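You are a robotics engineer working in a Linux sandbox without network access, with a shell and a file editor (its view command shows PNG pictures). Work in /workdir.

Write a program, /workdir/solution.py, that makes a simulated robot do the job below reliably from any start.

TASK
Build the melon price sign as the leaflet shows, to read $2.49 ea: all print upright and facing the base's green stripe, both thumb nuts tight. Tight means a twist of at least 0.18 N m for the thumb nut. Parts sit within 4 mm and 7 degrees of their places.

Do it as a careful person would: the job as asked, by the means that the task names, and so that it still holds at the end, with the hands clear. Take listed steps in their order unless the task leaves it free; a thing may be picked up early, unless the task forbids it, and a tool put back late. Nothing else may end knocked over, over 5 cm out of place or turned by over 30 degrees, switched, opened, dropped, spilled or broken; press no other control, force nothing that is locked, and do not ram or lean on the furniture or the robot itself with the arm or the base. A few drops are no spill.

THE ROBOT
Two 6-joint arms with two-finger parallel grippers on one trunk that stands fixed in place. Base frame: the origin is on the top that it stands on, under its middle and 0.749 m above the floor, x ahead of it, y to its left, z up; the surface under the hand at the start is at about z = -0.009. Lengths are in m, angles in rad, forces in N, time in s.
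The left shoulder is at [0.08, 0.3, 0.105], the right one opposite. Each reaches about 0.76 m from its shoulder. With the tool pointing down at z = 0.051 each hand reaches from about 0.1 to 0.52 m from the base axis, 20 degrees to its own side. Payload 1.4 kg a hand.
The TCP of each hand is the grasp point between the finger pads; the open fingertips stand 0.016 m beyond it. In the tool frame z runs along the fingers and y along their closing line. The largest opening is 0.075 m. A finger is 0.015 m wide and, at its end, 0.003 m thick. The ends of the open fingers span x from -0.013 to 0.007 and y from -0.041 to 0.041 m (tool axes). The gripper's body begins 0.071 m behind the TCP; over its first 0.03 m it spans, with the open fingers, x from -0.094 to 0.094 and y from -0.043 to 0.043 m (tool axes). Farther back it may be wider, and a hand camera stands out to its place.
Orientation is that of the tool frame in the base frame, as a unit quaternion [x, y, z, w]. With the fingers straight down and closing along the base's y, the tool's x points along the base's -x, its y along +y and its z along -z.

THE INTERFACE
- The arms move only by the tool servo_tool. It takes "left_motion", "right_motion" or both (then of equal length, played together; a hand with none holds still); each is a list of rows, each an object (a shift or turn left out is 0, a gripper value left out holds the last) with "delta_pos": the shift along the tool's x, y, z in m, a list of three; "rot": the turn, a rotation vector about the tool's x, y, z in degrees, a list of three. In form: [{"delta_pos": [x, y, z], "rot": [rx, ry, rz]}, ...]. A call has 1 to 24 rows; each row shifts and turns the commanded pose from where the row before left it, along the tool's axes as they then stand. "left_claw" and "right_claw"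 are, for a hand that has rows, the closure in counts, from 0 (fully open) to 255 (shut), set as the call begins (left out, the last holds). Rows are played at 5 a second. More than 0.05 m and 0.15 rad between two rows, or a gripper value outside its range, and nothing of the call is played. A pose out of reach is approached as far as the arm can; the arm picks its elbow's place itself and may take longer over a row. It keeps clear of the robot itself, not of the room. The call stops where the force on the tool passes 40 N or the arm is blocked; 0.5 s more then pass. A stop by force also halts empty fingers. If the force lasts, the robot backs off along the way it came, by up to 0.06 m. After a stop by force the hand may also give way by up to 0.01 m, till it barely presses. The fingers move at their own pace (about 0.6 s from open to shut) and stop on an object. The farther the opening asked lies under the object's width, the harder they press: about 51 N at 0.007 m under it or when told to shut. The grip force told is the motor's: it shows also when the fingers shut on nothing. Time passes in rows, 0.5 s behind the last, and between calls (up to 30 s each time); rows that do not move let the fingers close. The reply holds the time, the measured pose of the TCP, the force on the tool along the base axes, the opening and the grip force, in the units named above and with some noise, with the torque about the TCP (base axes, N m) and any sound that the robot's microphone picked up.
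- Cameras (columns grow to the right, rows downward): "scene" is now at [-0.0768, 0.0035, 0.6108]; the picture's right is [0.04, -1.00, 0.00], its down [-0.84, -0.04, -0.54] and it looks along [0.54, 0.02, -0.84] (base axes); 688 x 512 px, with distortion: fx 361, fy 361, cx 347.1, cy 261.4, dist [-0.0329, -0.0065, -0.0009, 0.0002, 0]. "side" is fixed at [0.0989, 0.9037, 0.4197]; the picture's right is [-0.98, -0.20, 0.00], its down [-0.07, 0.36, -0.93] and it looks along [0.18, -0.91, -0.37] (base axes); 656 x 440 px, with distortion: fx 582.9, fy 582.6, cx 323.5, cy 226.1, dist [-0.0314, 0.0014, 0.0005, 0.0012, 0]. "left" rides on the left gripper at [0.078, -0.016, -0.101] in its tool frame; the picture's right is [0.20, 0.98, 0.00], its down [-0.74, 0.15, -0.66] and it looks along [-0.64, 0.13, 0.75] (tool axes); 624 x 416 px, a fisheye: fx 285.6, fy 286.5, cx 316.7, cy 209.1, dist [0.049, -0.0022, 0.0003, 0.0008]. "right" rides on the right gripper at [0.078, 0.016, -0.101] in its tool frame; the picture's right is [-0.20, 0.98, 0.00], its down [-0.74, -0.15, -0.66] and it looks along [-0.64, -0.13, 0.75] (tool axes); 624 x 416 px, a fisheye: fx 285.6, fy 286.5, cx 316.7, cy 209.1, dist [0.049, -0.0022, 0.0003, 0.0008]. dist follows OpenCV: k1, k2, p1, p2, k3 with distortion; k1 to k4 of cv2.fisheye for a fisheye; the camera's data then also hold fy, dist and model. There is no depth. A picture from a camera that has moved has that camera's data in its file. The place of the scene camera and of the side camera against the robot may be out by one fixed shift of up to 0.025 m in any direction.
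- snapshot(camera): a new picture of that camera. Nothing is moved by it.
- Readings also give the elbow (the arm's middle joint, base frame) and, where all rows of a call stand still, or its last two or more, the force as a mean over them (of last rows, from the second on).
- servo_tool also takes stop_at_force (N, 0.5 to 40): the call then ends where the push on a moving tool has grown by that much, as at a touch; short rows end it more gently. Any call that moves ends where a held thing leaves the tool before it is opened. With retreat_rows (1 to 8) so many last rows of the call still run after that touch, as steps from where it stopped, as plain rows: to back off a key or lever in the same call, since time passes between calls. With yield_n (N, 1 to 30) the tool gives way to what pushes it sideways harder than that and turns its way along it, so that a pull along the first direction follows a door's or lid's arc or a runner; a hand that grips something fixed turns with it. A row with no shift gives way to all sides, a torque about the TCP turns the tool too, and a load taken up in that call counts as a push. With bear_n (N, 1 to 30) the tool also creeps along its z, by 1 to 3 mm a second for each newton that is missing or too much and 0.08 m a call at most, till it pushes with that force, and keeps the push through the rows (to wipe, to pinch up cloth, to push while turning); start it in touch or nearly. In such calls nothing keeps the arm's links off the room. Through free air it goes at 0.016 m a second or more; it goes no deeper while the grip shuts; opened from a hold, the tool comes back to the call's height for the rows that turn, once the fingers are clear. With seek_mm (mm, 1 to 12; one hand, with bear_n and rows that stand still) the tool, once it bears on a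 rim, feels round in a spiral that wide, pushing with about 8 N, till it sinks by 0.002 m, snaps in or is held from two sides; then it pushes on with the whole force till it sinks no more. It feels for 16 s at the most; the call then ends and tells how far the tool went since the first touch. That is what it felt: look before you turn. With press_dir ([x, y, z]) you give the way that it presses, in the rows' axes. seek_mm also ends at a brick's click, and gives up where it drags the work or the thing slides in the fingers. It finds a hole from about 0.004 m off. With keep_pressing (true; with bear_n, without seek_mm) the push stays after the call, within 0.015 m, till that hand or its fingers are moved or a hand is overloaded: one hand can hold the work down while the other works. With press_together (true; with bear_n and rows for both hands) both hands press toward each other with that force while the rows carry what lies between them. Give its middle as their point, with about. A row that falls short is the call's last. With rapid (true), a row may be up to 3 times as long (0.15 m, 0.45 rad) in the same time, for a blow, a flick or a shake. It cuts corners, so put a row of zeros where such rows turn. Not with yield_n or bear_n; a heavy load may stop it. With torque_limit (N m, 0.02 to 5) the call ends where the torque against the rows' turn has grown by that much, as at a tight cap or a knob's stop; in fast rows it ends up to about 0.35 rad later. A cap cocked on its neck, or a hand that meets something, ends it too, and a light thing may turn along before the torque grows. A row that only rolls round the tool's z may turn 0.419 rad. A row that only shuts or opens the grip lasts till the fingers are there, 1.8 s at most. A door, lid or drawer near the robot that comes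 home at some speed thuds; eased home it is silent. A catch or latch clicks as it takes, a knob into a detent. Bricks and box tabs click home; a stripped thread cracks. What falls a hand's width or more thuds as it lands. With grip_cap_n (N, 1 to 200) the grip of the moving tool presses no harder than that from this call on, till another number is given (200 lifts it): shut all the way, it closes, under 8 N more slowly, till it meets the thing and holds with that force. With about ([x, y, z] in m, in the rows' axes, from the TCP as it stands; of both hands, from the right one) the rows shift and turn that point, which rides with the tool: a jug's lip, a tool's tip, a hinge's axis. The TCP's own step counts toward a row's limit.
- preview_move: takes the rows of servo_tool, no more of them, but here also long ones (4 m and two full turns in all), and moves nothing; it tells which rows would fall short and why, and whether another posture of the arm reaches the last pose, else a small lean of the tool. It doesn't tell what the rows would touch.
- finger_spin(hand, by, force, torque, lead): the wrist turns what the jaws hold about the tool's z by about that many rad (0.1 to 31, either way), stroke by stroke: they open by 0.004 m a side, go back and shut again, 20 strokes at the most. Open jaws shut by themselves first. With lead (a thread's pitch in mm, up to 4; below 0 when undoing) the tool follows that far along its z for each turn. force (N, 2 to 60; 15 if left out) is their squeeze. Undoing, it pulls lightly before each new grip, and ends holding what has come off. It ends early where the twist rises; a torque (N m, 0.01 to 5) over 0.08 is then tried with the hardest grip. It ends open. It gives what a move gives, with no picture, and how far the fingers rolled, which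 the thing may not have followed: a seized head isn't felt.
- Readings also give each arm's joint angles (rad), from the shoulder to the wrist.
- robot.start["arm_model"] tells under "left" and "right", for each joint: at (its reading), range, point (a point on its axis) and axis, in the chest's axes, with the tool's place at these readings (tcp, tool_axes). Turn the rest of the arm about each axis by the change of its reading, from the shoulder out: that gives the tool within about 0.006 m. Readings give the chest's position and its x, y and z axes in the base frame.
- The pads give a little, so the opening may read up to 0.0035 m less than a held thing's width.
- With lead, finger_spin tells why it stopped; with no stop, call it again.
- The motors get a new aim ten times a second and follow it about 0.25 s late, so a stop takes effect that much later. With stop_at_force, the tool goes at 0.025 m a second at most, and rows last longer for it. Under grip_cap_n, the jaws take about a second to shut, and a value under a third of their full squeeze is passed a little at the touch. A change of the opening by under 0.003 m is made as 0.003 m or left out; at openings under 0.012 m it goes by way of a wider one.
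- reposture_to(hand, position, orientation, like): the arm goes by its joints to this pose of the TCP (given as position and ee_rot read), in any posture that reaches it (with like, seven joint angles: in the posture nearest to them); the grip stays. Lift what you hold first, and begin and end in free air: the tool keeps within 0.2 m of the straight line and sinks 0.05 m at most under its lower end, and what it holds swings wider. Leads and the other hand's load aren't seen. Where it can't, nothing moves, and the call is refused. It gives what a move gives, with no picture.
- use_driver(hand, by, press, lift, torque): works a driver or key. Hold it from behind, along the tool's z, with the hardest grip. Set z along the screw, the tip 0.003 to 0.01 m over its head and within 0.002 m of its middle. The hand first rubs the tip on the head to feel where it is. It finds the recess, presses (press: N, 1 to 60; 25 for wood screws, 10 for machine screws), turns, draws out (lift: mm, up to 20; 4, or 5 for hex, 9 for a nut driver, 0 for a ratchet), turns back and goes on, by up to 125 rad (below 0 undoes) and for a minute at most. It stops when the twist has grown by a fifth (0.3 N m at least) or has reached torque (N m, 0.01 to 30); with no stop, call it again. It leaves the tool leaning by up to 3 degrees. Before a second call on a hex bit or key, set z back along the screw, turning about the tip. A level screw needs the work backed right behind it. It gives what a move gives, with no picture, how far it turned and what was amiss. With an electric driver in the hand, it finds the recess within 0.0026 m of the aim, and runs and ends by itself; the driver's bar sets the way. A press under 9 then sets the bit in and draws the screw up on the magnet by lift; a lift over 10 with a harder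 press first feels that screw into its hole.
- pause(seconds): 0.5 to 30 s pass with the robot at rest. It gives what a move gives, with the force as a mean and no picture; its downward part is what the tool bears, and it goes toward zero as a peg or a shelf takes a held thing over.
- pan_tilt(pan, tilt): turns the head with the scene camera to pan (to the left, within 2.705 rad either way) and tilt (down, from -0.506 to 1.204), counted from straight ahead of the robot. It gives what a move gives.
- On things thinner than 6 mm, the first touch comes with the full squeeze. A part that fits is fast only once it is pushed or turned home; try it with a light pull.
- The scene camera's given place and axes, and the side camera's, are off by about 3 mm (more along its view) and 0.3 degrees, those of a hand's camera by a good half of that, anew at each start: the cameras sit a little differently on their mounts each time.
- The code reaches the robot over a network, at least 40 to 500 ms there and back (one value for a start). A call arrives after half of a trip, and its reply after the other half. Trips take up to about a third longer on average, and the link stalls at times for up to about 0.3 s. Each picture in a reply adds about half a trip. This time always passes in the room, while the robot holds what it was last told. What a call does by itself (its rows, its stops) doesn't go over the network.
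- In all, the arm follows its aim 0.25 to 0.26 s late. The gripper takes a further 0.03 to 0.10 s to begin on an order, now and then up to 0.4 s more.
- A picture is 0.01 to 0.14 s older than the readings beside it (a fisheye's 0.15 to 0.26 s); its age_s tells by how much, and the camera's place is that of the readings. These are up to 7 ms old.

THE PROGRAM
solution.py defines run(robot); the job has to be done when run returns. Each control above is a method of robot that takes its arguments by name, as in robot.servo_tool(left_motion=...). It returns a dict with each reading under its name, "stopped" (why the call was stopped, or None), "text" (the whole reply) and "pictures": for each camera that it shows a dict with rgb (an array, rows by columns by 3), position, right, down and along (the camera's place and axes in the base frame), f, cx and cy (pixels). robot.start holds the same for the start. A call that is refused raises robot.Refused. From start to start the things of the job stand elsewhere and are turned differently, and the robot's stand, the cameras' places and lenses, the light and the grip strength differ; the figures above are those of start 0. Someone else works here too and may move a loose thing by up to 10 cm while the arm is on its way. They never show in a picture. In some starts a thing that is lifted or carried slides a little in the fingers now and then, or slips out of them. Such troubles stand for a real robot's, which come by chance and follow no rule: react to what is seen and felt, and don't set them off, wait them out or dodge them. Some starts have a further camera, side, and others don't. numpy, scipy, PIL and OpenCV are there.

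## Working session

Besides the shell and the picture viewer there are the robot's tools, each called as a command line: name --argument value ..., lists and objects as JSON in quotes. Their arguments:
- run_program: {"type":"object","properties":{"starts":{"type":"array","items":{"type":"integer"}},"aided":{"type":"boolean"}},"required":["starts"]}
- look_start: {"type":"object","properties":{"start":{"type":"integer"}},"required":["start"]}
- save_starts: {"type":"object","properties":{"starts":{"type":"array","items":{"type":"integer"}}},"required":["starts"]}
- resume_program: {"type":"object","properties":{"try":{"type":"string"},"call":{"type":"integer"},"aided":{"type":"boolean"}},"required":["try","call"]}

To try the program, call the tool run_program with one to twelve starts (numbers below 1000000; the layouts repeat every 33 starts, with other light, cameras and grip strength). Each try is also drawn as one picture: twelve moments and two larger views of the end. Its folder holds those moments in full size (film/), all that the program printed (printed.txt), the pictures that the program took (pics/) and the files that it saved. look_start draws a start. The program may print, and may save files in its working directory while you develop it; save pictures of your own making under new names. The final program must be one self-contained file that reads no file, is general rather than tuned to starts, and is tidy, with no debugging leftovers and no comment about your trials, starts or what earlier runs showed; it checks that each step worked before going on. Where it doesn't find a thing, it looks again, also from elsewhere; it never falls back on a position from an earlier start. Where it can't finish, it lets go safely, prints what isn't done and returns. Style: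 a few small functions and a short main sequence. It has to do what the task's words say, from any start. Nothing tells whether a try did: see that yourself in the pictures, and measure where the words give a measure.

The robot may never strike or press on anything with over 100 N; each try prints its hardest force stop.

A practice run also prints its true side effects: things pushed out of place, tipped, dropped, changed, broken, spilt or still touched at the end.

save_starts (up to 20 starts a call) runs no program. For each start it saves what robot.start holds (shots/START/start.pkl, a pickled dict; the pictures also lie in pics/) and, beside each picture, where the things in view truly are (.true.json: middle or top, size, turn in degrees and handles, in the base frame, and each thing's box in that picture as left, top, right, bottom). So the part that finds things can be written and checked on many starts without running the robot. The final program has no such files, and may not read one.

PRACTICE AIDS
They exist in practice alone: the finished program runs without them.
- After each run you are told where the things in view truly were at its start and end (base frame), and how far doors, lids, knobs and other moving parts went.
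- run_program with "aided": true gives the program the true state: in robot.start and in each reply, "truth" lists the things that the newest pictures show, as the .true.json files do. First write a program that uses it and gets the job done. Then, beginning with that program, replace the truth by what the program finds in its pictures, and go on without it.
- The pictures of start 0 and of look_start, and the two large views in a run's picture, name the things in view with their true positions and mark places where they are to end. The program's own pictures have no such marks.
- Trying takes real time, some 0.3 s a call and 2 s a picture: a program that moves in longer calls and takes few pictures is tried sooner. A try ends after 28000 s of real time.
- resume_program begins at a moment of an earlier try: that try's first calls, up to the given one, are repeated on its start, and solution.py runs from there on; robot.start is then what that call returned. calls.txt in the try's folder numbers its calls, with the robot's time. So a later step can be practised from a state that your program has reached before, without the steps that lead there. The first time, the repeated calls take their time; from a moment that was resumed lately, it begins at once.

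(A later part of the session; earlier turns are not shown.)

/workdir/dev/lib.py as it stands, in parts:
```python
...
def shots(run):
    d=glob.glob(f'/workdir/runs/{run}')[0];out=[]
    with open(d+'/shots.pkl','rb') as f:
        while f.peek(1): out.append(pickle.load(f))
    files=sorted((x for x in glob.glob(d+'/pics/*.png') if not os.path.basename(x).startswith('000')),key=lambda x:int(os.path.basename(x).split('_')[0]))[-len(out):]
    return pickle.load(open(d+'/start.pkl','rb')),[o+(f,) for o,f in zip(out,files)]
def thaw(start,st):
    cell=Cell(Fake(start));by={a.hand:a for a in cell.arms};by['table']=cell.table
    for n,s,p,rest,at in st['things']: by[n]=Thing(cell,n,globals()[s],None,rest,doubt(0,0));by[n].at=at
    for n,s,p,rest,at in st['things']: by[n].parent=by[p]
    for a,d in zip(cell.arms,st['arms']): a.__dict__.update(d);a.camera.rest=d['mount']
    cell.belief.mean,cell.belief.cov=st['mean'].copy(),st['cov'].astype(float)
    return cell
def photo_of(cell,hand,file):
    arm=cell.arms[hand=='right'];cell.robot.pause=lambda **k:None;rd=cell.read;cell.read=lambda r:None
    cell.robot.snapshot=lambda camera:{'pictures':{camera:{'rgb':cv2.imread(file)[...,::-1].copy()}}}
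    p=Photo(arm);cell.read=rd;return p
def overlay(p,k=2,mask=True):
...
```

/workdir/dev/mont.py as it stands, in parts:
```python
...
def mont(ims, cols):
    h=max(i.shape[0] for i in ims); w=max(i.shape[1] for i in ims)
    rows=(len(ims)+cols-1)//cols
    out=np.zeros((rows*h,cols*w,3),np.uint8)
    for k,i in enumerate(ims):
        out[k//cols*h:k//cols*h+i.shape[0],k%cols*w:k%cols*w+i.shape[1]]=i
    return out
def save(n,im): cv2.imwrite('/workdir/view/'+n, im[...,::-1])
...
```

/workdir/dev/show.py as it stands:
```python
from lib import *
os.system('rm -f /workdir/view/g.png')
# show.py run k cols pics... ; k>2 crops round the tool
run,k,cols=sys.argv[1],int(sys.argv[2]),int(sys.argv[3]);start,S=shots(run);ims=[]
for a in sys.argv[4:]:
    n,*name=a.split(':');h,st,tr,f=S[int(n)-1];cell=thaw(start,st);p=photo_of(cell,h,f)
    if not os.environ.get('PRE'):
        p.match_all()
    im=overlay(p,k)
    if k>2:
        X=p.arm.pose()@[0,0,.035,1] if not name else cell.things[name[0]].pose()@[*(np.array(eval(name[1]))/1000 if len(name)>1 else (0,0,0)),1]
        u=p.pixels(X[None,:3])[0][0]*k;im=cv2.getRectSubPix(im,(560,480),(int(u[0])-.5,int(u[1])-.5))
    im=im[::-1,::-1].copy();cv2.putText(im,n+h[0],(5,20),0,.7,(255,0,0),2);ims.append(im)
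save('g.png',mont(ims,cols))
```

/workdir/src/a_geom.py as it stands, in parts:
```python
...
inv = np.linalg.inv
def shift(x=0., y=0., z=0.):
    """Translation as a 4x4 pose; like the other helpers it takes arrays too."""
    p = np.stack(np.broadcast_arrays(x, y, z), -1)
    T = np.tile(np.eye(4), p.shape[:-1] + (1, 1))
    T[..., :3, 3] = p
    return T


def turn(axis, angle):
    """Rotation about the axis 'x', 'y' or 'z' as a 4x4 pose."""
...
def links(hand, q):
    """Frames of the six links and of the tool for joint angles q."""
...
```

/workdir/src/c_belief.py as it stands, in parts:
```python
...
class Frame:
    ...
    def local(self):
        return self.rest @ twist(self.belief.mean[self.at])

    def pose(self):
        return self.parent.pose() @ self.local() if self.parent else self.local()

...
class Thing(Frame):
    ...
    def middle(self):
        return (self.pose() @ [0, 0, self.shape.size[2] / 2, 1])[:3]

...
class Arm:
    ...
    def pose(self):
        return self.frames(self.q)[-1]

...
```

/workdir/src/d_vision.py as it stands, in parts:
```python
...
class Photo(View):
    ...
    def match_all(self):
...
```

```bash
cd /workdir && for s in 20 0; do echo == $s; tail -n +17 runs/013_start$s/log.txt | cut -c1-170; done; cat /tmp/dry0.txt /tmp/dry1.txt
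```

```text
== 20
  76   pic 17 l [ 0.1  1.5 -0.5] base:56/64
  77   pic 18 l [-0.   0.1 -0.1] base:55/64
  80   pic 19 l [ 0.1  0.2 -0.2] base:49/59 instrip:1/10
  88   pic 20 l [-0.4  0.4  0.1] tile$:90/101
  88 PLAN tile $ call 68 [('left', [-0.001, 0.056], -14)] 0.05
  94   pic 21 l [ 0.5  0.7 -0.5] base:230/252 tile$:100/104
  94    .. [-1.5  0.7 67.4] [-1.5  0.9 66.9] [-2.4, 2.9, -1.9] sd [1.4 0.4 1.  1.4 0.3 0.9]
 108   pic 22 l [-0.4 -0.5  0.2] base:230/257 tile$:98/103
 110   pic 23 r [-1.8 -0.9  1.7] base:284/337 tile$:128/134
 110    .. [-0.6 -0.9 10.7] [-0.6 -0.9 10.6] [1.9, -2.4, 0.1] sd [0.2 0.1 0.3 0.2 0.1 0.2]
 110 STEP (0,)
 112   pic 24 l [ 0.2 -0.1 -0.1] base:234/263 tile$:99/103
 113    moved tile $ [  6.  142.    5.6 142. ] [-0.4  0.3  0.   2.8  6.4 14.4]
 113   pic 25 r [-0.1  0.2 -0.2] base:293/321 tile$:140/142
 113    .. [-0.8  0.   3.7] [-0.8  0.5  3.4] [0.2, -0.9, 0.7] sd [0.2 0.7 0.8 0.2 0.7 0.8]
 115   pic 26 l [ 0.2  0.5 -0.2] base:243/262 tile$:98/103
 117    moved tile $ [ 22.  139.   13.4 140. ] [ 0.3  0.1 -0.2  0.7 -4.4 14.5]
 117   pic 27 r [-0.2  0.9 -0.2] base:283/322 tile$:132/140
 117    .. [-0.1  0.6  3.8] [-0.1  0.8  4.1] [-1.4, 0.3, -0.2] sd [0.2 0.7 0.8 0.2 0.8 0.8]
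 119   pic 28 l [ 0.2  0.1 -0.1] base:236/264 tile$:100/104
 120    moved tile $ [  8.  141.    5.6 141. ] [-0.1  0.1 -0.   0.9  2.  12.4]
 120   pic 29 r [-0.2  0.7 -0.2] base:288/323 tile$:139/141
 120    .. [-0.7  0.   2.8] [-0.7  0.1  2.8] [-3.0, 1.7, -1.0] sd [0.2 0.7 0.8 0.2 0.7 0.8]
 123   pic 30 l [-0.  -0.2  0.1] base:230/263 tile$:99/104
 124    moved tile $ [ 15.  143.   12.1 141. ] [ 0.1  0.1 -0.   0.6 -4.4 13.8]
 124   pic 31 r [-0.1  0.8 -0.1] base:288/321 tile$:134/141
 124    .. [-0.1 -0.   3.2] [-0.1  0.1  3.4] [-1.0, 1.2, -0.8] sd [0.2 0.7 0.8 0.2 0.7 0.8]
 124 down 1.00
 126   pic 32 l [-0.1 -0.1  0.1] base:240/261 tile$:98/103
 128   pic 33 r [-0.2  0.5 -0.2] base:287/323 tile$:138/141
 128    .. [1.8 0.6 2.4] [1.8 0.1 2.6] [1.6, -0.2, 0.7] sd [0.1 0.2 0.2 0.1 0.1 0.2]
 128 down -1.00
 130   pic 34 l [-0.2  0.1 -0.1] base:233/268 tile$:75/75
 131   pic 35 r [-0.2  0.7 -0.2] base:268/322 tile$:108/117
 131    .. [ 0.3 -0.  -0.4] [ 0.3 -0.2 -0.4] [-0.5, 0.4, 0.2] sd [0.1 0.1 0.2 0.1 0.1 0.2]
 131 down -3.00
 134   pic 36 l [0.4 0.  1.2] base:225/269 tile$:70/70
 135   pic 37 r [-0.   0.7 -0. ] base:266/322 tile$:104/113
 135    .. [ 0.2 -0.1 -4.3] [ 0.2 -0.2 -4.3] [-1.1, 1.2, -0.5] sd [0.1 0.1 0.2 0.1 0.1 0.2]
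 136 push -8.30 [ 0.5  0.2 -5.3]
 137 push -12.30 [ 0.3 -0.2 -8.8]
 138 push -16.30 [ 0.6 -0.1 -8.9]
 139   pic 38 l [ 0.2  0.1 -0.2] base:235/272 tile$:62/62
 140   pic 39 r [0.  0.8 0. ] base:273/324 tile$:102/111
 140    .. [ 0.4 -0.1 -8.7] [ 0.4 -0.  -8.6] [3.6, -2.0, 7.4] sd [0.1 0.1 0.2 0.1 0.1 0.2]
 140 Traceback (most recent call last):
  File "solution.py", line 1241, in run
    try: seat(fetch(cell, job), job)
         ~~~~^^^^^^^^^^^^^^^^^^^^^^^
  File "solution.py", line 1114, in seat
    raise Setback(f'the {job.part.name} sticks')
<run_path>.Setback: the tile $ sticks

== 0
  79   pic 17 l [ 0.5 -0.3  1. ] 
  81   pic 18 l [-0.2  0.1  0.2] 
  84   pic 19 l [-0.7  0.   0.3] 
  93   pic 20 l [ 0.1 -0.   0.3] tile9:6/14 tile$:84/100
  93 PLAN tile $ call 69 [('left', [0.0, 0.056], -20)] 0.04
 102   pic 21 l [0.8 1.6 1.1] base:118/139 tile$:101/107
 102    .. [ 1.  -1.3 68.2] [ 1.  -1.1 68.3] [-2.6, 4.0, -2.2] sd [1.9 0.3 1.  1.9 0.4 1.1]
 112   pic 22 l [ 0.3 -0.3  0.4] base:124/178 tile$:101/106
 113    moved tile $ [20. 95. 16. 81.] [  2.3   0.3   2.2   5.2 -16.6  -7.8]
 113   pic 23 r [ 0.5 -1.2 -0.5] base:169/190 tile$:71/81
 113    .. [2.2 2.1 6.7] [2.2 1.8 7.5] [1.8, -3.3, 1.9] sd [3.3 0.4 1.  3.3 0.4 1. ]
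 113 STEP (0,)
 116   pic 24 l [-0.2 -0.6  0.2] base:140/192 tile$:100/102
 117   pic 25 r [ 0.1  0.2 -0.1] base:154/186 tile$:79/95
 117    .. [-0.6  0.4  0.2] [-0.6  0.4  0.9] [2.4, -2.9, 0.1] sd [0.6 0.1 0.3 0.6 0.1 0.7]
 119   pic 26 l [0.4 0.1 0.1] base:138/194 tile$:76/76
 121   pic 27 r [ 0.1  0.3 -0.2] base:152/186 tile$:53/92
 121    .. [ 0.   0.2 -0.9] [ 0.   0.3 -0.5] [2.3, -3.0, 0.9] sd [0.5 0.1 0.3 0.5 0.1 0.7]
 121 down -2.69
 123   pic 28 l [ 0.1 -0.1 -0.1] base:135/196 tile$:72/72
 124   pic 29 r [ 0.1  0.2 -0.2] base:152/184 tile$:58/87
 124    .. [-0.3 -0.1 -3.5] [-0.3  0.1 -3.4] [2.2, -3.2, 0.0] sd [0.5 0.1 0.3 0.5 0.1 0.7]
 126 push -7.44 [-0.1  0.1 -8.6]
 127 push -12.57 [-0.1  0.1 -9.1]
 128 push -16.57 [-0.4  0.2 -9.4]
 129   pic 30 l [ 0.   0.2 -0.8] base:137/202 tile$:60/60
 131   pic 31 r [ 0.1  0.1 -0.1] base:159/184 tile$:50/81
 131    .. [-0.2 -0.1 -8.4] [-0.2 -0.1 -8.6] [1.6, -2.4, 4.6] sd [0.4 0.1 0.3 0.4 0.1 0.6]
 131 Traceback (most recent call last):
  File "solution.py", line 1241, in run
    try: seat(fetch(cell, job), job)
         ~~~~^^^^^^^^^^^^^^^^^^^^^^^
  File "solution.py", line 1114, in seat
    raise Setback(f'the {job.part.name} sticks')
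<run_path>.Setback: the tile $ sticks

0 $:l-20 2.:l-15 4:l-15 9:l-15 ea:l-10 post1:l-30 post2:l-15 origi:r-20 namep:r-20 cross:r35>l-45 nut1:r35 nut2:r35 melon:r-30 start:r-45 sim 818 s, cpu 28 s
2 $:r-15 2.:r-15 4:r-15 9:r-20 ea:r-15 post1:l-25 post2:r40 origi:r30 namep:r-5>l160>r-35 
   !! name panel no free way for the left arm ['fetch', 'hand_over', 'travel', 'route']
cross:r-10>l-75 nut1:r20 nut2:r35 melon:l-30>r140>l-53 start:l-25>r-140>l-40 sim 897 s, cpu 36 s
4 $:r-5 2.:r-15 4:l-5>r-120>l-30 9:l10>r-140>l-25 ea:l-5>r-120>l-20 post1:r-40>l-120>r-35 post2:l-20 origi:r0>l140>r-98>l-30 
   !! origin strip no view of the origin strip ['seat', 'bring', 'call_watcher', 'take_view']
namep:r35>l-53 
   !! name panel no view of the name panel ['seat', 'bring', 'call_watcher', 'take_view']
cross:r-5>l-82 
   !! nut 1 no grasp for the nut 1 ['fetch', 'plan', 'plan']
nut2:r35 melon:l-35 
   !! melon topper no view of the melon topper ['seat', 'bring', 'call_watcher', 'take_view']
start:l-53 
   !! star topper no free way for the left arm ['seat', 'bring', 'travel', 'route']
sim 964 s, cpu 40 s
6 $:l-15 2.:r-15>l-120>r-10 4:l-10 9:l-10 ea:l-10 post1:l-30 post2:l-20 origi:r0>l-140>r-20 namep:r-20 cross:r35 nut1:r35 nut2:r30 melon:l-25 start:l-30 sim 886 s, cpu 33 s
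8 $:l-15 2.:r-10 4:r-20 9:r-25 ea:r-25 post1:l-20 post2:r-30>l-140>r-25 origi:r30 
   !! origin strip no free way for the right arm ['fetch', 'pick', 'travel', 'route']
namep:r35 cross:r35 nut1:r35 nut2:r35 melon:l-35>r180>l-45 start:l-10>r-120>l-35 sim 854 s, cpu 35 s
10 $:r-30>l-140>r-10 2.:r-10>l120>r-5 4:l0>r-120>l-25 9:l20 ea:l10 post1:l-40>r-140>l-40 post2:l-20 origi:r-20 namep:r-20 cross:r-10 nut1:r10>l140>r-30 
   !! nut 1 no grasp for the nut 1 ['fetch', 'plan', 'plan']
nut2:r35 melon:l-20>r160>l-40 start:l40>r180>l40 sim 1082 s, cpu 52 s
12 $:r-10 2.:r-10 4:r-10 9:r-10 ea:l-5>r-120>l-25 post1:r-53>l-140>r-15 post2:l-25 origi:r30 namep:r-40>l-53 cross:r35>l-45 nut1:r35 nut2:r35 melon:l-35 start:l-45 sim 969 s, cpu 29 s
14 $:r-5 2.:l0>r-160>l-45 4:r-15>l-120>r-20 9:r-25>l-140>r-10 ea:r-30>l-140>r-10 post1:l10>r-120>l-60 post2:l-30 origi:r-20 namep:r-30 
   !! cross bar no grasp for the cross bar ['fetch', 'plan', 'plan']

   !! nut 1 no grasp for the nut 1 ['fetch', 'plan', 'plan']

   !! nut 2 no grasp for the nut 2 ['fetch', 'plan', 'plan']
melon:r-15>l140>r-98>l-45 
   !! melon topper no view of the melon topper ['seat', 'bring', 'call_watcher', 'take_view']
start:l-15>r-120>l-45 sim 1031 s, cpu 47 s
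16 $:r-10 2.:r-15 4:r-15 9:r-10 ea:r-15 post1:l-25 post2:r-40 origi:r30 namep:r35 cross:r30>l-53 nut1:r35 nut2:r30 melon:l-20>r140>l-45 start:l-53>r180>l-53 sim 921 s, cpu 30 s
18 $:r-5 2.:r10 4:r-15>l-120>r-10 9:r-10>l-120>r-15 ea:l-15>r-120>l-40 post1:r-40>l-140>r-25 post2:r-30 origi:r-5>l-120>r-15 namep:r-20 cross:r30 
   !! nut 1 no grasp for the nut 1 ['fetch', 'plan', 'plan']
nut2:r35 melon:r-30>l75>r-160>l-45 
   !! melon topper no view of the melon topper ['seat', 'bring', 'call_watcher', 'take_view']
start:r-20>l-140>r-30 sim 1083 s, cpu 47 s
20 $:l-15 2.:l-15 4:l-20 9:l-20 ea:l-25 post1:l-25 post2:l-35>r-140>l-40 origi:r-15 namep:r-20 cross:r35>l-45 nut1:l35 nut2:r30 melon:l-5>r-160>l-35 start:l0>r-120>l-45 sim 924 s, cpu 36 s
22 $:l-25 2.:r-25 4:r-35 9:l-15 ea:l-15 post1:l-53 post2:l25 origi:r35>l-45 namep:r-30 cross:r35>l-53 nut1:r0>l160>r-40 
   !! nut 1 no grasp for the nut 1 ['fetch', 'plan', 'plan']
nut2:r35 melon:l-25>r160>l-40 start:l10>r-140>l-35 sim 895 s, cpu 40 s
24 $:l-10 2.:l-10 4:l-10 9:l-10 ea:l-15 post1:l-20 post2:l-15 origi:l10 
   !! origin strip no free way for the left arm ['fetch', 'pick', 'travel', 'route']
namep:r10>l-90>r-30 
   !! name panel no free way for the left arm ['fetch', 'hand_over', 'travel', 'route']
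cross:r35>l-45 nut1:r35 nut2:l35 melon:r-40 start:r-45 sim 823 s, cpu 30 s
26 $:l0 2.:l-10 4:l-10 9:l0>r-120>l-15 ea:r-45 post1:l-25 post2:l-20>r-98>l-30 1 $:l-5 2.:l-10 4:l-10 9:r-53 
   !! tile 9 no free way for the right arm ['fetch', 'hand_over', 'travel', 'route']
ea:l-15 post1:l-30 post2:l-25>r-120>l-25 origi:r-25 namep:r-30 cross:r35 nut1:l30 nut2:r35 melon:l-25 start:l-25 sim 794 s, cpu 32 s
3 $:r-15 2.:r-5 4:r-10 9:l-30 ea:l-20 post1:r-53>l-140>r-15 post2:l-25 origi:r0>l-120>r-15 namep:r-30 cross:r35 nut1:r35 nut2:r35 melon:l-25>r-160>l-53 
   !! melon topper no grasp for the melon topper ['fetch', 'plan', 'plan']
start:l-45>r-160>l-75 sim 918 s, cpu 34 s
5 $:l-5 2.:l-5 4:l-5 9:r-53 
   !! tile 9 no free way for the right arm ['fetch', 'pick', 'travel', 'route']
ea:l-10 post1:l-25 post2:l-10>r-98>l-20 origi:r40>l-45 namep:r-15 cross:r-10 nut1:l-10>r-160>l-35 
   !! nut 1 no grasp for the nut 1 ['fetch', 'plan', 'plan']
nut2:r35 melon:r-20 start:l-25 sim 725 s, cpu 34 s
7 $:r-30 2.:r-35 4:r-35 9:l-15 ea:l-10 post1:l-35 post2:r-40 origi:l-30 namep:r-30 cross:r35>l-45 nut1:l-10>r-160>l-40 
   !! nut 1 no grasp for the nut 1 ['fetch', 'plan', 'plan']
nut2:r30 melon:l-35 start:l15>r160>l-53 sim 934 s, cpu 42 s
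9 $:r-10 2.:r-15 4:r-20 9:r-15 ea:l-40 post1:l-20 post2:l-20>r-140>l-53 
   !! post 2 no free way for the left arm ['seat', 'bring', 'travel', 'route']
origi:r25 namep:r5>l180>r-30 cross:r35>l-53 nut1:r35 
   !! nut 2 no grasp for the nut 2 ['fetch', 'plan', 'plan']
melon:l-40>r180>l-53 
   !! melon topper no free way for the left arm ['seat', 'bring', 'travel', 'route']
start:l-45>r180>l-68 sim 858 s, cpu 41 s
11 $:r-20>l-140>r-10 2.:r-15>l-120>r-5 4:r-15>l120>r-5 9:r-25>l140>r-5 ea:r-15>l-120>r-15 post1:l35>r-140>l-35 
   !! post 1 no free way for the left arm ['fetch', 'hand_over', 'travel', 'route']
post2:l-45 origi:r-15 namep:r-20 cross:r-10 nut1:r20>l140>r-35 
   !! nut 1 no grasp for the nut 1 ['fetch', 'plan', 'plan']
nut2:r35 melon:r-25 start:r-45 sim 1005 s, cpu 51 s
13 $:r-20 2.:r-15 4:r-10 9:r-10 ea:r-10 post1:r-35 post2:l-25 origi:r-5>l-120>r-20 namep:r-5>l-160>r-20 
   !! cross bar no grasp for the cross bar ['fetch', 'plan', 'plan']

   !! nut 1 no grasp for the nut 1 ['fetch', 'plan', 'plan']
nut2:r25 
   !! nut 2 no grasp for the nut 2 ['fetch', 'plan', 'plan']
melon:r-25 start:r-25 sim 776 s, cpu 30 s
15 $:l-15 2.:r-15 4:l-20 9:r-40 ea:r-40 post1:l-20 post2:r-53>l-120>r-15 
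   !! origin strip no grasp for the origin strip ['fetch', 'plan', 'plan']
namep:r20 cross:r35 nut1:r30 nut2:r20 melon:l0>r-120>l-35 start:l0>r-140>l-35 sim 878 s, cpu 36 s
17 $:l-20 2.:r-15>l-120>r-5 4:l-10 9:l-15 ea:l-10 post1:l-35>r-90>l-35 post2:l-20 origi:r10>l-90>r-20 
   !! origin strip no free way for the left arm ['fetch', 'hand_over', 'travel', 'route']
namep:r-20 cross:r-5>l-82 nut1:r35 nut2:r35 melon:r-25 start:l-30 sim 868 s, cpu 31 s
19 $:l5 2.:l5 4:r-35 9:l0>r-140>l-10 ea:r-40 post1:l-25 post2:l-25 origi:l-20 namep:r-35 cross:r30>l-82>r-40 nut1:l0>r160>l45 
   !! nut 1 no grasp for the nut 1 ['fetch', 'plan', 'plan']
nut2:l35 melon:r-45 start:l-30 sim 998 s, cpu 38 s
21 $:r-10 2.:r-10 4:r-15 9:r-15 ea:r-20 post1:l-30 post2:r-40>l-140>r-15 origi:r30 
   !! origin strip no free way for the right arm ['fetch', 'pick', 'travel', 'route']
namep:r30 cross:r35 nut1:r35 nut2:r35 melon:r35 start:l-53 sim 793 s, cpu 24 s
23 $:l-5 2.:l5 4:r-25 9:l0>r-120>l-15 ea:r-30 post1:r-45 post2:l-40 origi:l-5>r120>l-25 namep:r-30 
   !! name panel no view of the name panel ['seat', 'bring', 'call_watcher', 'take_view']
cross:l-10>r-82 
   !! nut 1 no grasp for the nut 1 ['fetch', 'plan', 'plan']
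nut2:r35 melon:r-45 
   !! melon topper no view of the melon topper ['seat', 'bring', 'call_watcher', 'take_view']
start:r-68 sim 963 s, cpu 26 s
25 $:l-10 2.:l-10 4:l-10 9:l-10 ea:l-10 post1:l-20 post2:l-15>r98>l35 origi:l5>r-120>l-15 namep:r-53 
   !! name panel no free way for the left arm ['seat', 'bring', 'call_watcher', 'take_view', 'travel', 'route']
cross:l-10 nut1:r5>l180>r-40 
   !! nut 1 no grasp for the nut 1 ['fetch', 'plan', 'plan']
nut2:r5>l160>r45 
   !! nut 2 no grasp for the nut 2 ['fetch', 'plan', 'plan']
melon:l5>r140>l-30 start:l0>r-140>l-25 sim 851 s, cpu 50 s
27 $:r-10 2.:r0 4:r-20>l-120>r-15 9:r-15>l-120>r-10 ea:l-35>r-140>l-20 post1:r-53>l-140>r-15 post2:l-25 origi:r25 namep:r-30 cross:r-5>l-82 
```

```bash
cd /workdir/dev && python3 show.py 013_start20 2 1 31 39
```

```text
(no output)
```

View /workdir/view/g.png

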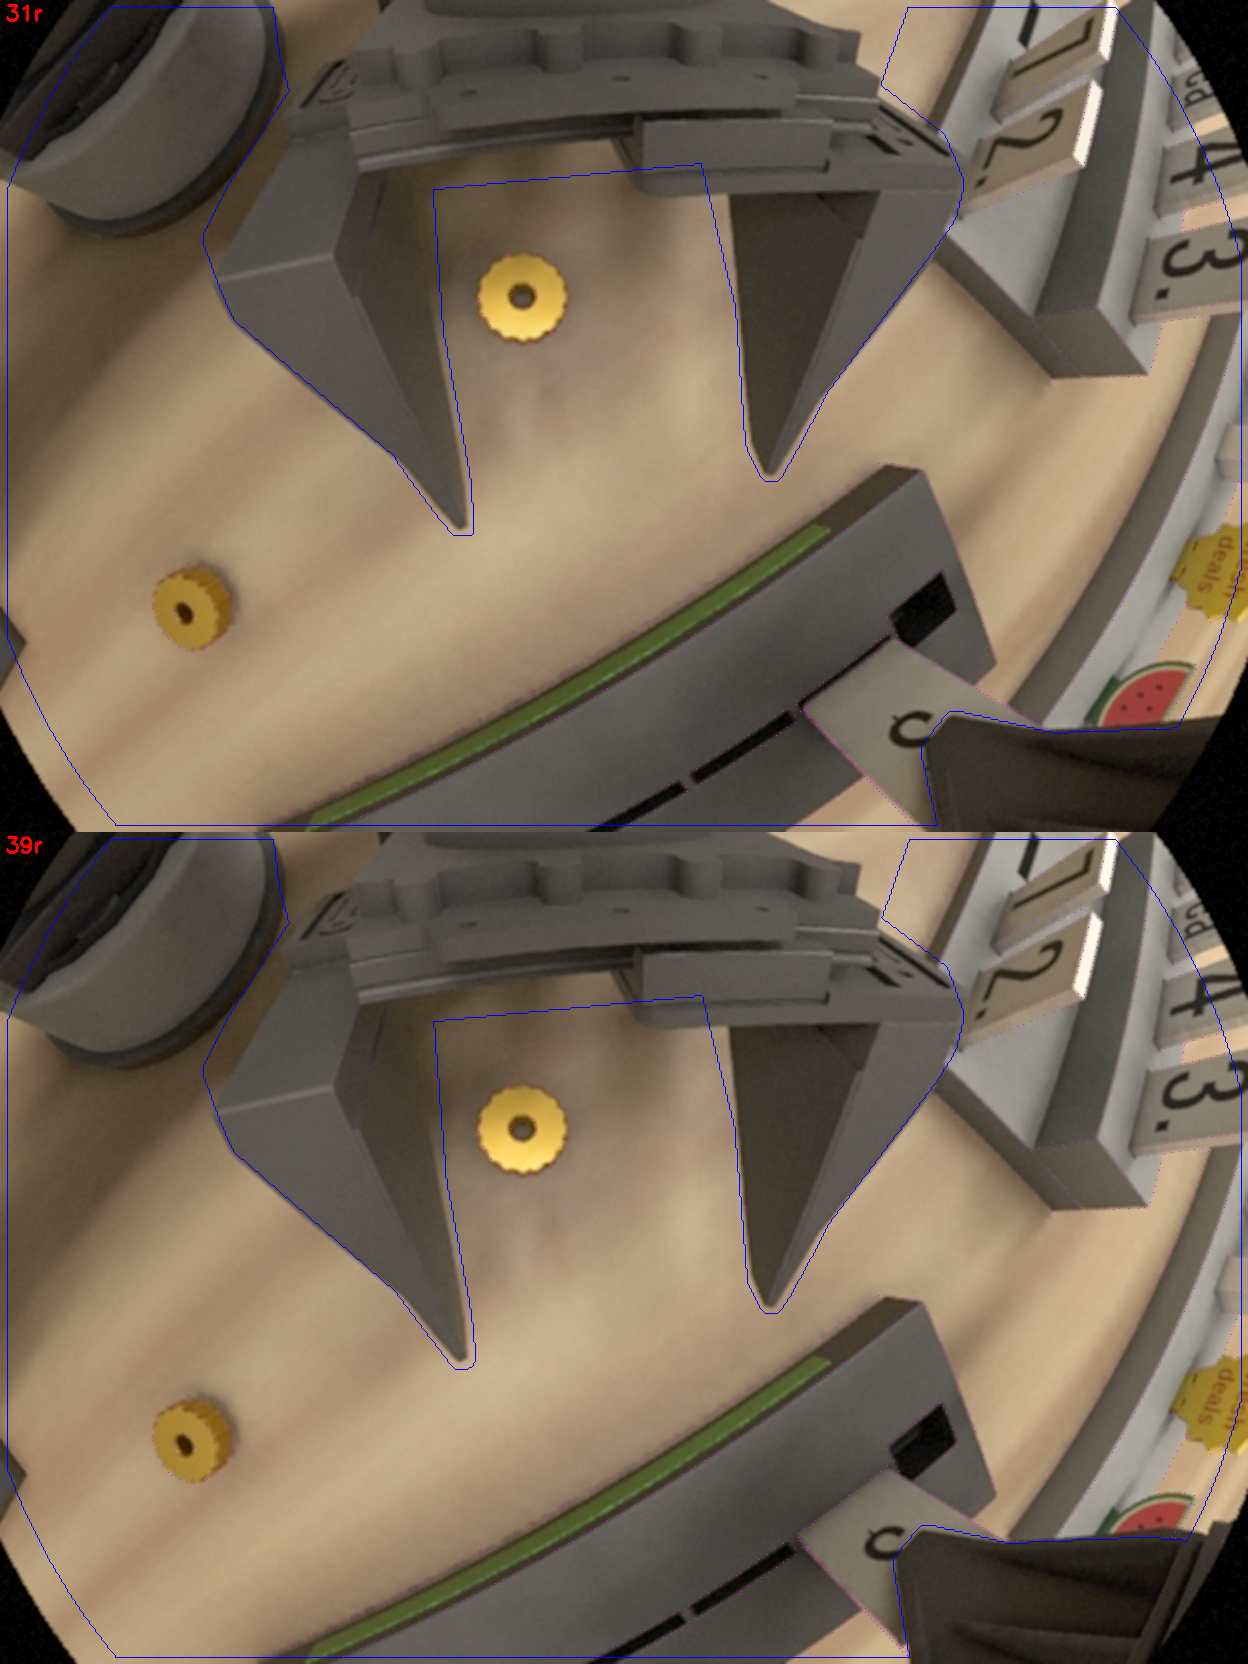

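```bash
cd /workdir/dev && cat > t1.py <<'E'
from lib import *
start,S=shots(sys.argv[1])
for i,(h,st,tr,f) in enumerate(S):
    if i<16: continue
    cell=thaw(start,st);by={t['name']:t for t in tr}
    if 'dollar tile' in by:
        b=[t for t in start['truth'] if t['name']=='sign base'][0];B=shift(*b['centre'])@turn('z',np.radians(b['yaw']))@shift(z=-.012)
        t=by['dollar tile'];p=(inv(B)@[*t['centre'],1])[:3]*1000
        e=(inv(cell.things['base'].pose())@[*cell.things['tile $'].middle(),1])[:3]*1000
        print(i+1,h,p,e,links('left',cell.arms[0].q)[-1][:3,3]*1000,cell.things['tile $'].local()[:3,3]*1000)
print(t,b)
E
python3 t1.py 013_start20
```

```text
17 left [-315.16 -166.18   40.  ] [-317.06 -165.05   40.07] [206.4 316.5  96. ] [-27.02 -35.04   6.07]
18 left [-315.16 -166.18   40.  ] [-317.06 -165.04   40.04] [206.4 316.5  96. ] [-26.98 -35.03   6.04]
19 left [-315.16 -166.18   40.  ] [-317.09 -165.05   40.04] [206.5 308.6  69.3] [-26.95 -35.04   6.04]
20 left [-315.16 -166.18   74.  ] [-316.85 -166.07   73.59] [207.6 305.7  91.2] [10.84  0.   60.18]
21 left [-84.64   0.54 125.  ] [-82.41   0.15 124.95] [317.7  34.6 145.1] [ 9.11  0.4  60.24]
22 left [-83.19  -1.16  66.  ] [-82.2   -0.36  68.43] [316.5  34.7  88.3] [ 9.16  0.32 60.35]
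23 right [-83.19  -1.16  66.  ] [-81.81  -0.8   67.93] [316.5  34.7  88.3] [ 9.35  0.25 60.57]
24 left [-82.46   0.05  59.  ] [-82.05  -0.19  61.46] [317.4  34.5  81.1] [10.04  0.11 59.69]
25 right [-82.46   0.05  59.  ] [-82.28  -0.15  61.51] [317.4  34.5  81.1] [10.17  0.08 59.86]
26 left [-82.46   0.05  59.  ] [-82.25   0.21  61.78] [318.1  34.7  81.2] [10.61  0.33 59.72]
27 right [-82.46   0.05  59.  ] [-82.48   0.54  62.09] [318.1  34.7  81.2] [10.53  0.01 59.52]
28 left [-82.46   0.05  58.  ] [-82.48  -0.01  60.92] [316.8  34.1  80.2] [10.32  0.13 59.75]
29 right [-82.46   0.05  58.  ] [-82.7    0.09  60.85] [316.8  34.1  80.2] [10.36  0.04 59.8 ]
30 left [-82.46   0.05  58.  ] [-82.26   0.38  61.48] [316.3  33.1  80.9] [10.48  0.15 59.81]
31 right [-82.46   0.05  58.  ] [-82.22   0.07  61.4 ] [316.3  33.1  80.9] [10.44  0.03 59.77]
32 left [-80.28  -0.43  58.  ] [-80.42   0.43  60.25] [316.   31.2  79.9] [10.36  0.11 59.88]
33 right [-80.28  -0.43  58.  ] [-80.31   0.24  60.42] [316.   31.2  79.9] [10.37  0.02 59.92]
34 left [-82.22  -0.92  55.  ] [-81.86  -0.24  57.48] [316.7  33.6  76.9] [10.44  0.02 59.82]
35 right [-82.22  -0.92  55.  ] [-81.78  -0.16  57.59] [316.7  33.6  76.9] [10.42 -0.02 59.82]
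36 left [-81.25  -0.68  51.  ] [-81.66   0.11  53.66] [317.   33.4  73. ] [10.38 -0.02 59.84]
37 right [-81.25  -0.68  51.  ] [-81.72  -0.03  53.68] [317.   33.4  73. ] [10.36 -0.05 59.84]
38 left [-81.25  -0.68  46.  ] [-81.37   0.01  49.09] [316.1  32.4  68.4] [10.36 -0.05 59.83]
39 right [-81.49   0.29  46.  ] [-81.65  -0.03  49.27] [316.1  32.4  68.4] [10.32 -0.1  59.83]
{'name': 'dollar tile', 'centre': [0.313, 0.032, 0.039], 'size': [0.037, 0.005, 0.068], 'yaw': -104.0, 'tilt': 0, 'foot_top_z': [0.005, 0.073]} {'name': 'sign base', 'centre': [0.293, -0.047, 0.005], 'size': [0.274, 0.09, 0.024], 'yaw': -104.0, 'tilt': 0, 'foot_top_z': [-0.007, 0.017]}
```

```bash
cd /workdir/dev && python3 show.py 013_start20 5 3 "22:tile $:0,0,45" "23:tile $" "31:tile $" "35:tile $" "37:tile $" "38:tile $:0,0,35"
```

```text
(no output)
```

View /workdir/view/g.png

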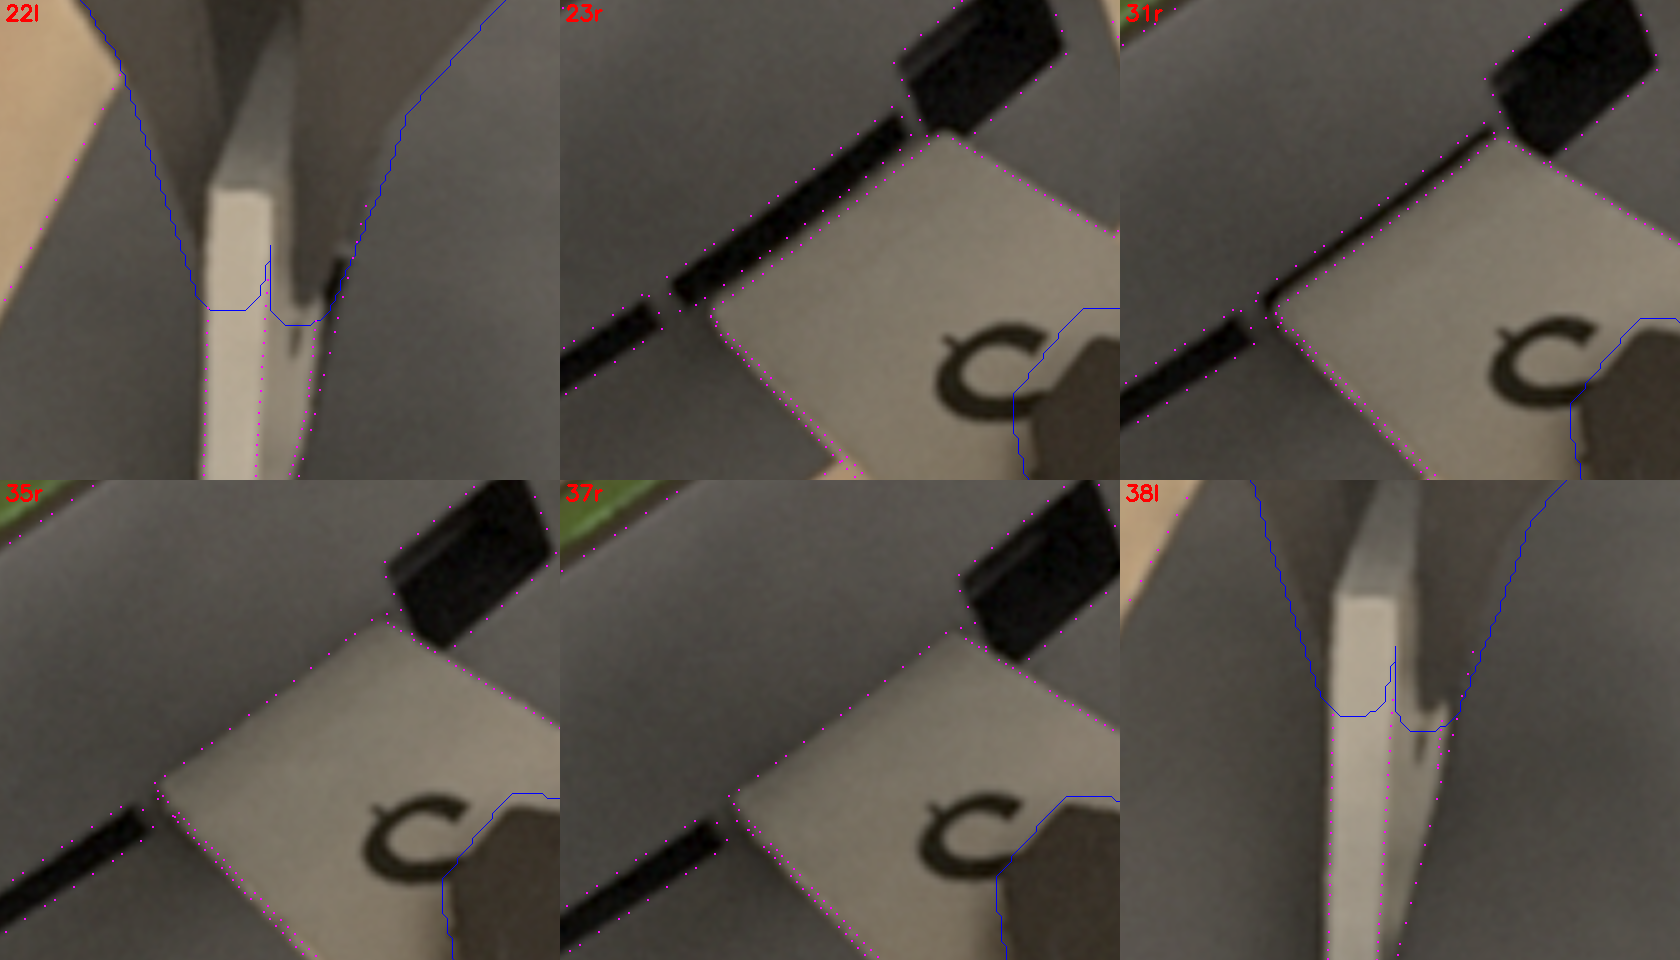

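```bash
cd /workdir && tail -n +17 runs/013_start29/log.txt | cut -c1-150 | head -50; cd dev; python3 show.py 013_start29 5 3 "21:tile $:0,0,10" "22:tile $:0,0,10" "24:tile $:0,0,10" "26:tile $:0,0,50" "27:tile $:0,0,30" "30:tile $:0,0,10"
```

```text
  98   pic 17 l [-0.2 -0.9 -0. ] 
 101   pic 18 l [ 0.3 -0.1  0. ] 
 105   pic 19 l [ 0.2 -0.  -0.2] 
 117   pic 20 l [ 0.1 -0.1  0. ] tile$:81/83
 117 PLAN tile $ call 69 [('left', [0.001, 0.058], 1), ('right', [0.0, 0.012], -120), ('left', [0.0, 0.057], -20)] 0.64
 128   pic 21 l [ 0.   0.4 -0.3] tile$:82/83
 136   pic 22 r [-0.2 -0.1 -0.9] tile$:58/114
 139   pic 23 r [-0.5  0.3  0.1] tile$:64/116
 143   pic 24 r [0.1 0.1 0. ] tile$:28/109
 155   pic 25 r [0. 0. 0.] tile$:3/20
 155 PLAN tile $ call 92 [('right', [-0.0, 0.011], -120), ('left', [0.0, 0.057], -20)] 0.71
 162   pic 26 r [-0.1  0.1 -0. ] tile$:8/19
 168   pic 27 l [-0.1 -1.5  0.1] tile$:137/145
 173   pic 28 l [ 0.1 -0.1 -0.1] tile$:144/149
 176   pic 29 l [-0.1 -0.5  0.3] tile$:158/164
 189   pic 30 l [ 0.  0. -0.] tile$:119/120
 189 PLAN tile $ call 116 [('left', [-0.001, 0.059], -20)] 0.05
 197   pic 31 l [ 0.4  2.9 -0.2] base:135/142 tile$:110/118
 197    .. [-1.  -5.7 64.8] [-1.  -5.7 64.7] [-2.4, 5.3, -0.3] sd [1.5 0.3 0.9 1.5 0.4 1. ]
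 215   pic 32 l [0.1 0.7 0.3] base:148/186 tile$:114/117
 217   pic 33 r [-0.8  4.3 -2.3] base:135/240 instrip:29/146 tile$:73/94 rossbar:11/46 lholder:12/43
 217    .. [2.3 1.1 8.2] [2.3 1.3 9.9] [2.6, -2.5, 0.5] sd [0.2 0.1 0.3 0.2 0.1 0.3]
 217 STEP (0,)
 221    moved tile $ [  4. 114.   3.  87.] [-1.5 -0.3  0.  -4.1 17.1 -0.4]
 221   pic 34 l [ 0.2 -0.2  0.3] base:145/191 tile$:87/87
 223   pic 35 r [ 0.5  0.4 -0.8] base:161/240 instrip:36/149 tile$:90/104 rossbar:11/46 lholder:15/43
 223    .. [0.5 0.5 1.1] [0.5 0.5 1.7] [1.4, -4.9, 0.2] sd [0.2 0.2 0.4 0.2 0.2 0.4]
 223 down -0.60
 227   pic 36 l [0.1 0.1 0.1] base:147/194 tile$:83/83
 229   pic 37 r [ 0.3  0.3 -0.2] base:157/239 instrip:35/145 tile$:71/75 rossbar:14/46 lholder:16/43
 229    .. [-0.2 -0.2 -1. ] [-0.2 -0.2 -1. ] [1.1, -3.4, -0.2] sd [0.2 0.1 0.4 0.2 0.1 0.4]
 229 down -2.60
 232   pic 38 l [-0.2 -0.1 -0.3] base:148/195 tile$:80/80
 234   pic 39 r [ 0.3  0.2 -0.1] base:151/239 instrip:27/142 tile$:64/73 rossbar:13/45 lholder:15/43
 234    .. [-0.2  0.  -3. ] [-0.2 -0.  -3.1] [0.7, -1.7, 0.1] sd [0.2 0.1 0.4 0.2 0.1 0.4]
 237 push -7.05 [-0.2  0.2 -7.6]
 238 push -11.64 [-0.3  0.1 -7.8]
 239 push -15.64 [-0.7 -0.1 -8.5]
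 240   pic 40 l [-0.4  0.2 -0.5] base:155/201 tile$:71/71
 242   pic 41 r [ 0.1  0.2 -0.1] base:145/234 instrip:29/133 tile$:58/65 rossbar:14/45 lholder:14/43
 242    .. [-0.8 -0.3 -7.7] [-0.8 -0.3 -7.9] [0.7, -2.2, 3.8] sd [0.2 0.1 0.4 0.2 0.1 0.4]
 242 Traceback (most recent call last):
  File "solution.py", line 1241, in run
    try: seat(fetch(cell, job), job)
         ~~~~^^^^^^^^^^^^^^^^^^^^^^^
  File "solution.py", line 1114, in seat
    raise Setback(f'the {job.part.name} sticks')
<run_path>.Setback: the tile $ sticks
```

View /workdir/view/g.png

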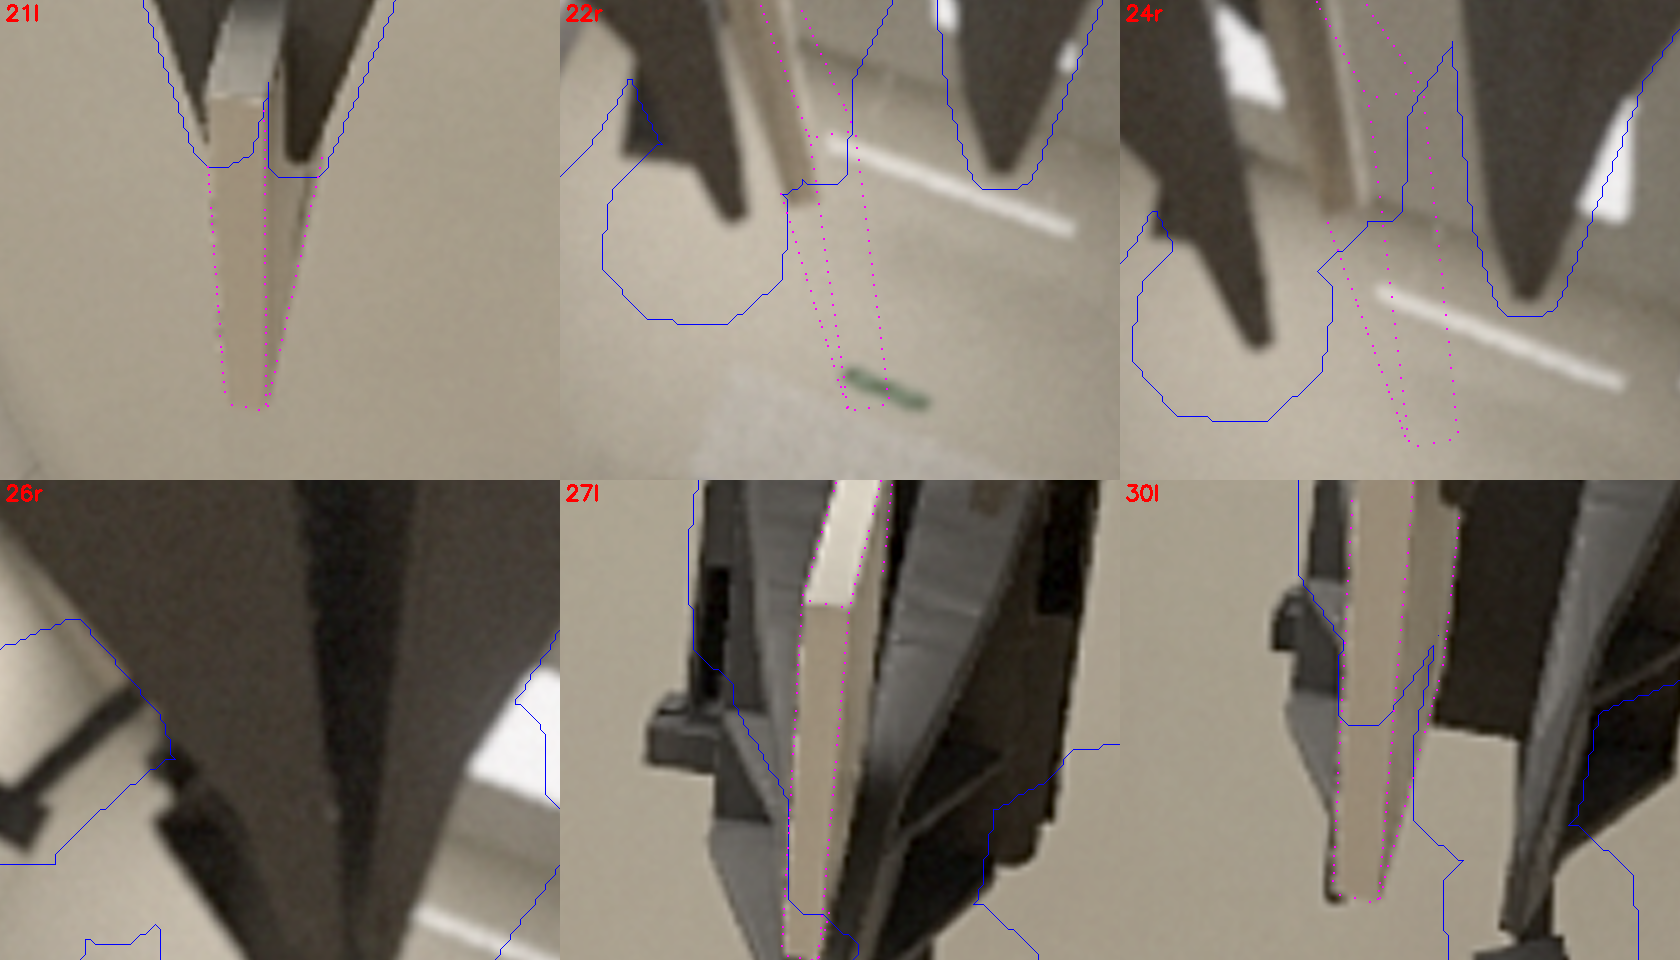

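```bash
cd /workdir && grep -n "PLAN\|STEP\|SITS\|push" runs/013_start8/log.txt | cut -c1-150; grep "pic .* r" runs/013_start8/log.txt | cut -c1-120 | sed -n 8,40p; cd dev; python3 - <<'E'
from lib import *
ims=[]
for run,n in (('013_start0',23),('013_start29',33),('013_start8',23),('013_start29',28)):
    start,S=shots(run);h,st,tr,f=S[n-1];cell=thaw(start,st);p=photo_of(cell,h,f);p.match_all();ims.append(cv2.resize(overlay(p,3)[::-1,::-1],None,fx=.5,fy=.5,interpolation=cv2.INTER_AREA))
save('g.png',mont(ims,2))
E
```

```text
16:  84 PLAN tile $ call 50 [('left', [0.0, 0.057], -15)] 0.07
21: 106 PLAN tile $ call 68 [('left', [-0.0, 0.057], -14)] 0.04
27: 127 STEP (0,)
54: 167 push -8.94 [ -0.4  -0.2 -11. ]
55: 168 push -15.05 [ -0.3  -0.1 -11.6]
56: 170 push -19.05 [ -0.2  -0.1 -12.4]
57: 170 push -23.05 [ -0.2  -0.2 -12.6]
63: 182 SITS [  0.2  -0.3 -11.6] [  0.2  -0.3 -11.4]
64: 182 PLAN tile 2. call 133 [('right', [0.0, 0.057], -10)] 0.06
69: 209 PLAN tile 2. call 152 [('right', [0.001, 0.056], -9)] 0.04
75: 227 STEP (0,)
168: 370 push -8.71 [-2.3  0.4 -5.6]
169: 371 push -12.71 [-2.3  0.4 -5.8]
170: 372 push -16.71 [-2.3  0.4 -5.9]
 127   pic 23 r [ 0.8 -1.  -1.3] base:210/235 tile$:114/118
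 133   pic 25 r [ 0.1  0.  -0. ] base:205/224 tile$:105/113
 138   pic 27 r [ 0.  -0.1 -0. ] base:207/223 tile$:116/131
 144   pic 29 r [ 0.1 -0.1 -0. ] base:212/235 tile$:116/132
 151   pic 31 r [ 0.2 -0.4 -0.2] base:210/232 tile$:122/131
 156   pic 33 r [ 0.2 -0.3 -0.2] base:206/226 tile$:120/131
 161   pic 35 r [ 0.1 -0.2 -0.2] base:203/224 tile$:105/117
 165   pic 37 r [ 0.1 -0.2 -0.1] base:198/223 tile$:98/108
 174   pic 39 r [ 0.1 -0.4 -0. ] base:204/223 tile$:83/96
 182   pic 41 r [ 0.1 -0.2 -0.1] base:206/223
 192   pic 42 r [-0.3 -0.9  0.3] base:75/75
 196   pic 43 r [-0.2  0.1 -0.3] base:73/73
 200   pic 44 r [-0.1  0.4 -0. ] base:82/82
 209   pic 45 r [ 0.4 -0.6  0.4] tile2.:98/100 base:62/62
 214   pic 46 r [-0.5 -0.   0.3] base:174/177 tile2.:91/100
 225   pic 47 r [-0.2  0.3  0.2] base:181/205 tile2.:100/100
 232   pic 49 r [-0.  -0.3 -0.2] base:183/206 tile2.:97/98
 239   pic 51 r [-0.  -0.5 -0.3] base:184/207 tile2.:103/105
 246   pic 53 r [0.2 0.2 0. ] base:188/203 tile2.:103/105
 253   pic 55 r [-0.1 -0.7  0.2] base:185/204 tile2.:104/105
 258   pic 57 r [-0.2  0.  -0.2] base:184/205 tile2.:104/105
 263   pic 59 r [-0.1 -0.2 -0.1] base:184/205 tile2.:103/105
 268   pic 61 r [-0.1 -0.1 -0. ] base:184/205 tile2.:104/105
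 273   pic 63 r [-0.1 -0.  -0. ] base:186/204 tile2.:103/105
 280   pic 65 r [-0.1  0.2  0.5] base:188/204 tile2.:101/105
 287   pic 67 r [-0.5 -0.1  0.2] base:179/202 tile2.:95/100
 292   pic 69 r [-0.2 -0.1  0.2] base:175/201 tile2.:89/101
 300   pic 71 r [ 0.2 -0.1  0. ] base:170/188 tile2.:92/107
 304   pic 73 r [-0.3  0.3 -0.1] base:170/189 tile2.:91/104
 309   pic 75 r [-0.1  0.3 -0.1] base:174/200 tile2.:88/104
 314   pic 77 r [ 0.5 -0.1 -0.1] base:178/200 tile2.:87/98
 321   pic 79 r [-0.4 -0.2 -0.3] base:179/204 tile2.:83/103
 328   pic 81 r [-0.1  0.3  0.2] base:182/204 tile2.:65/67
```

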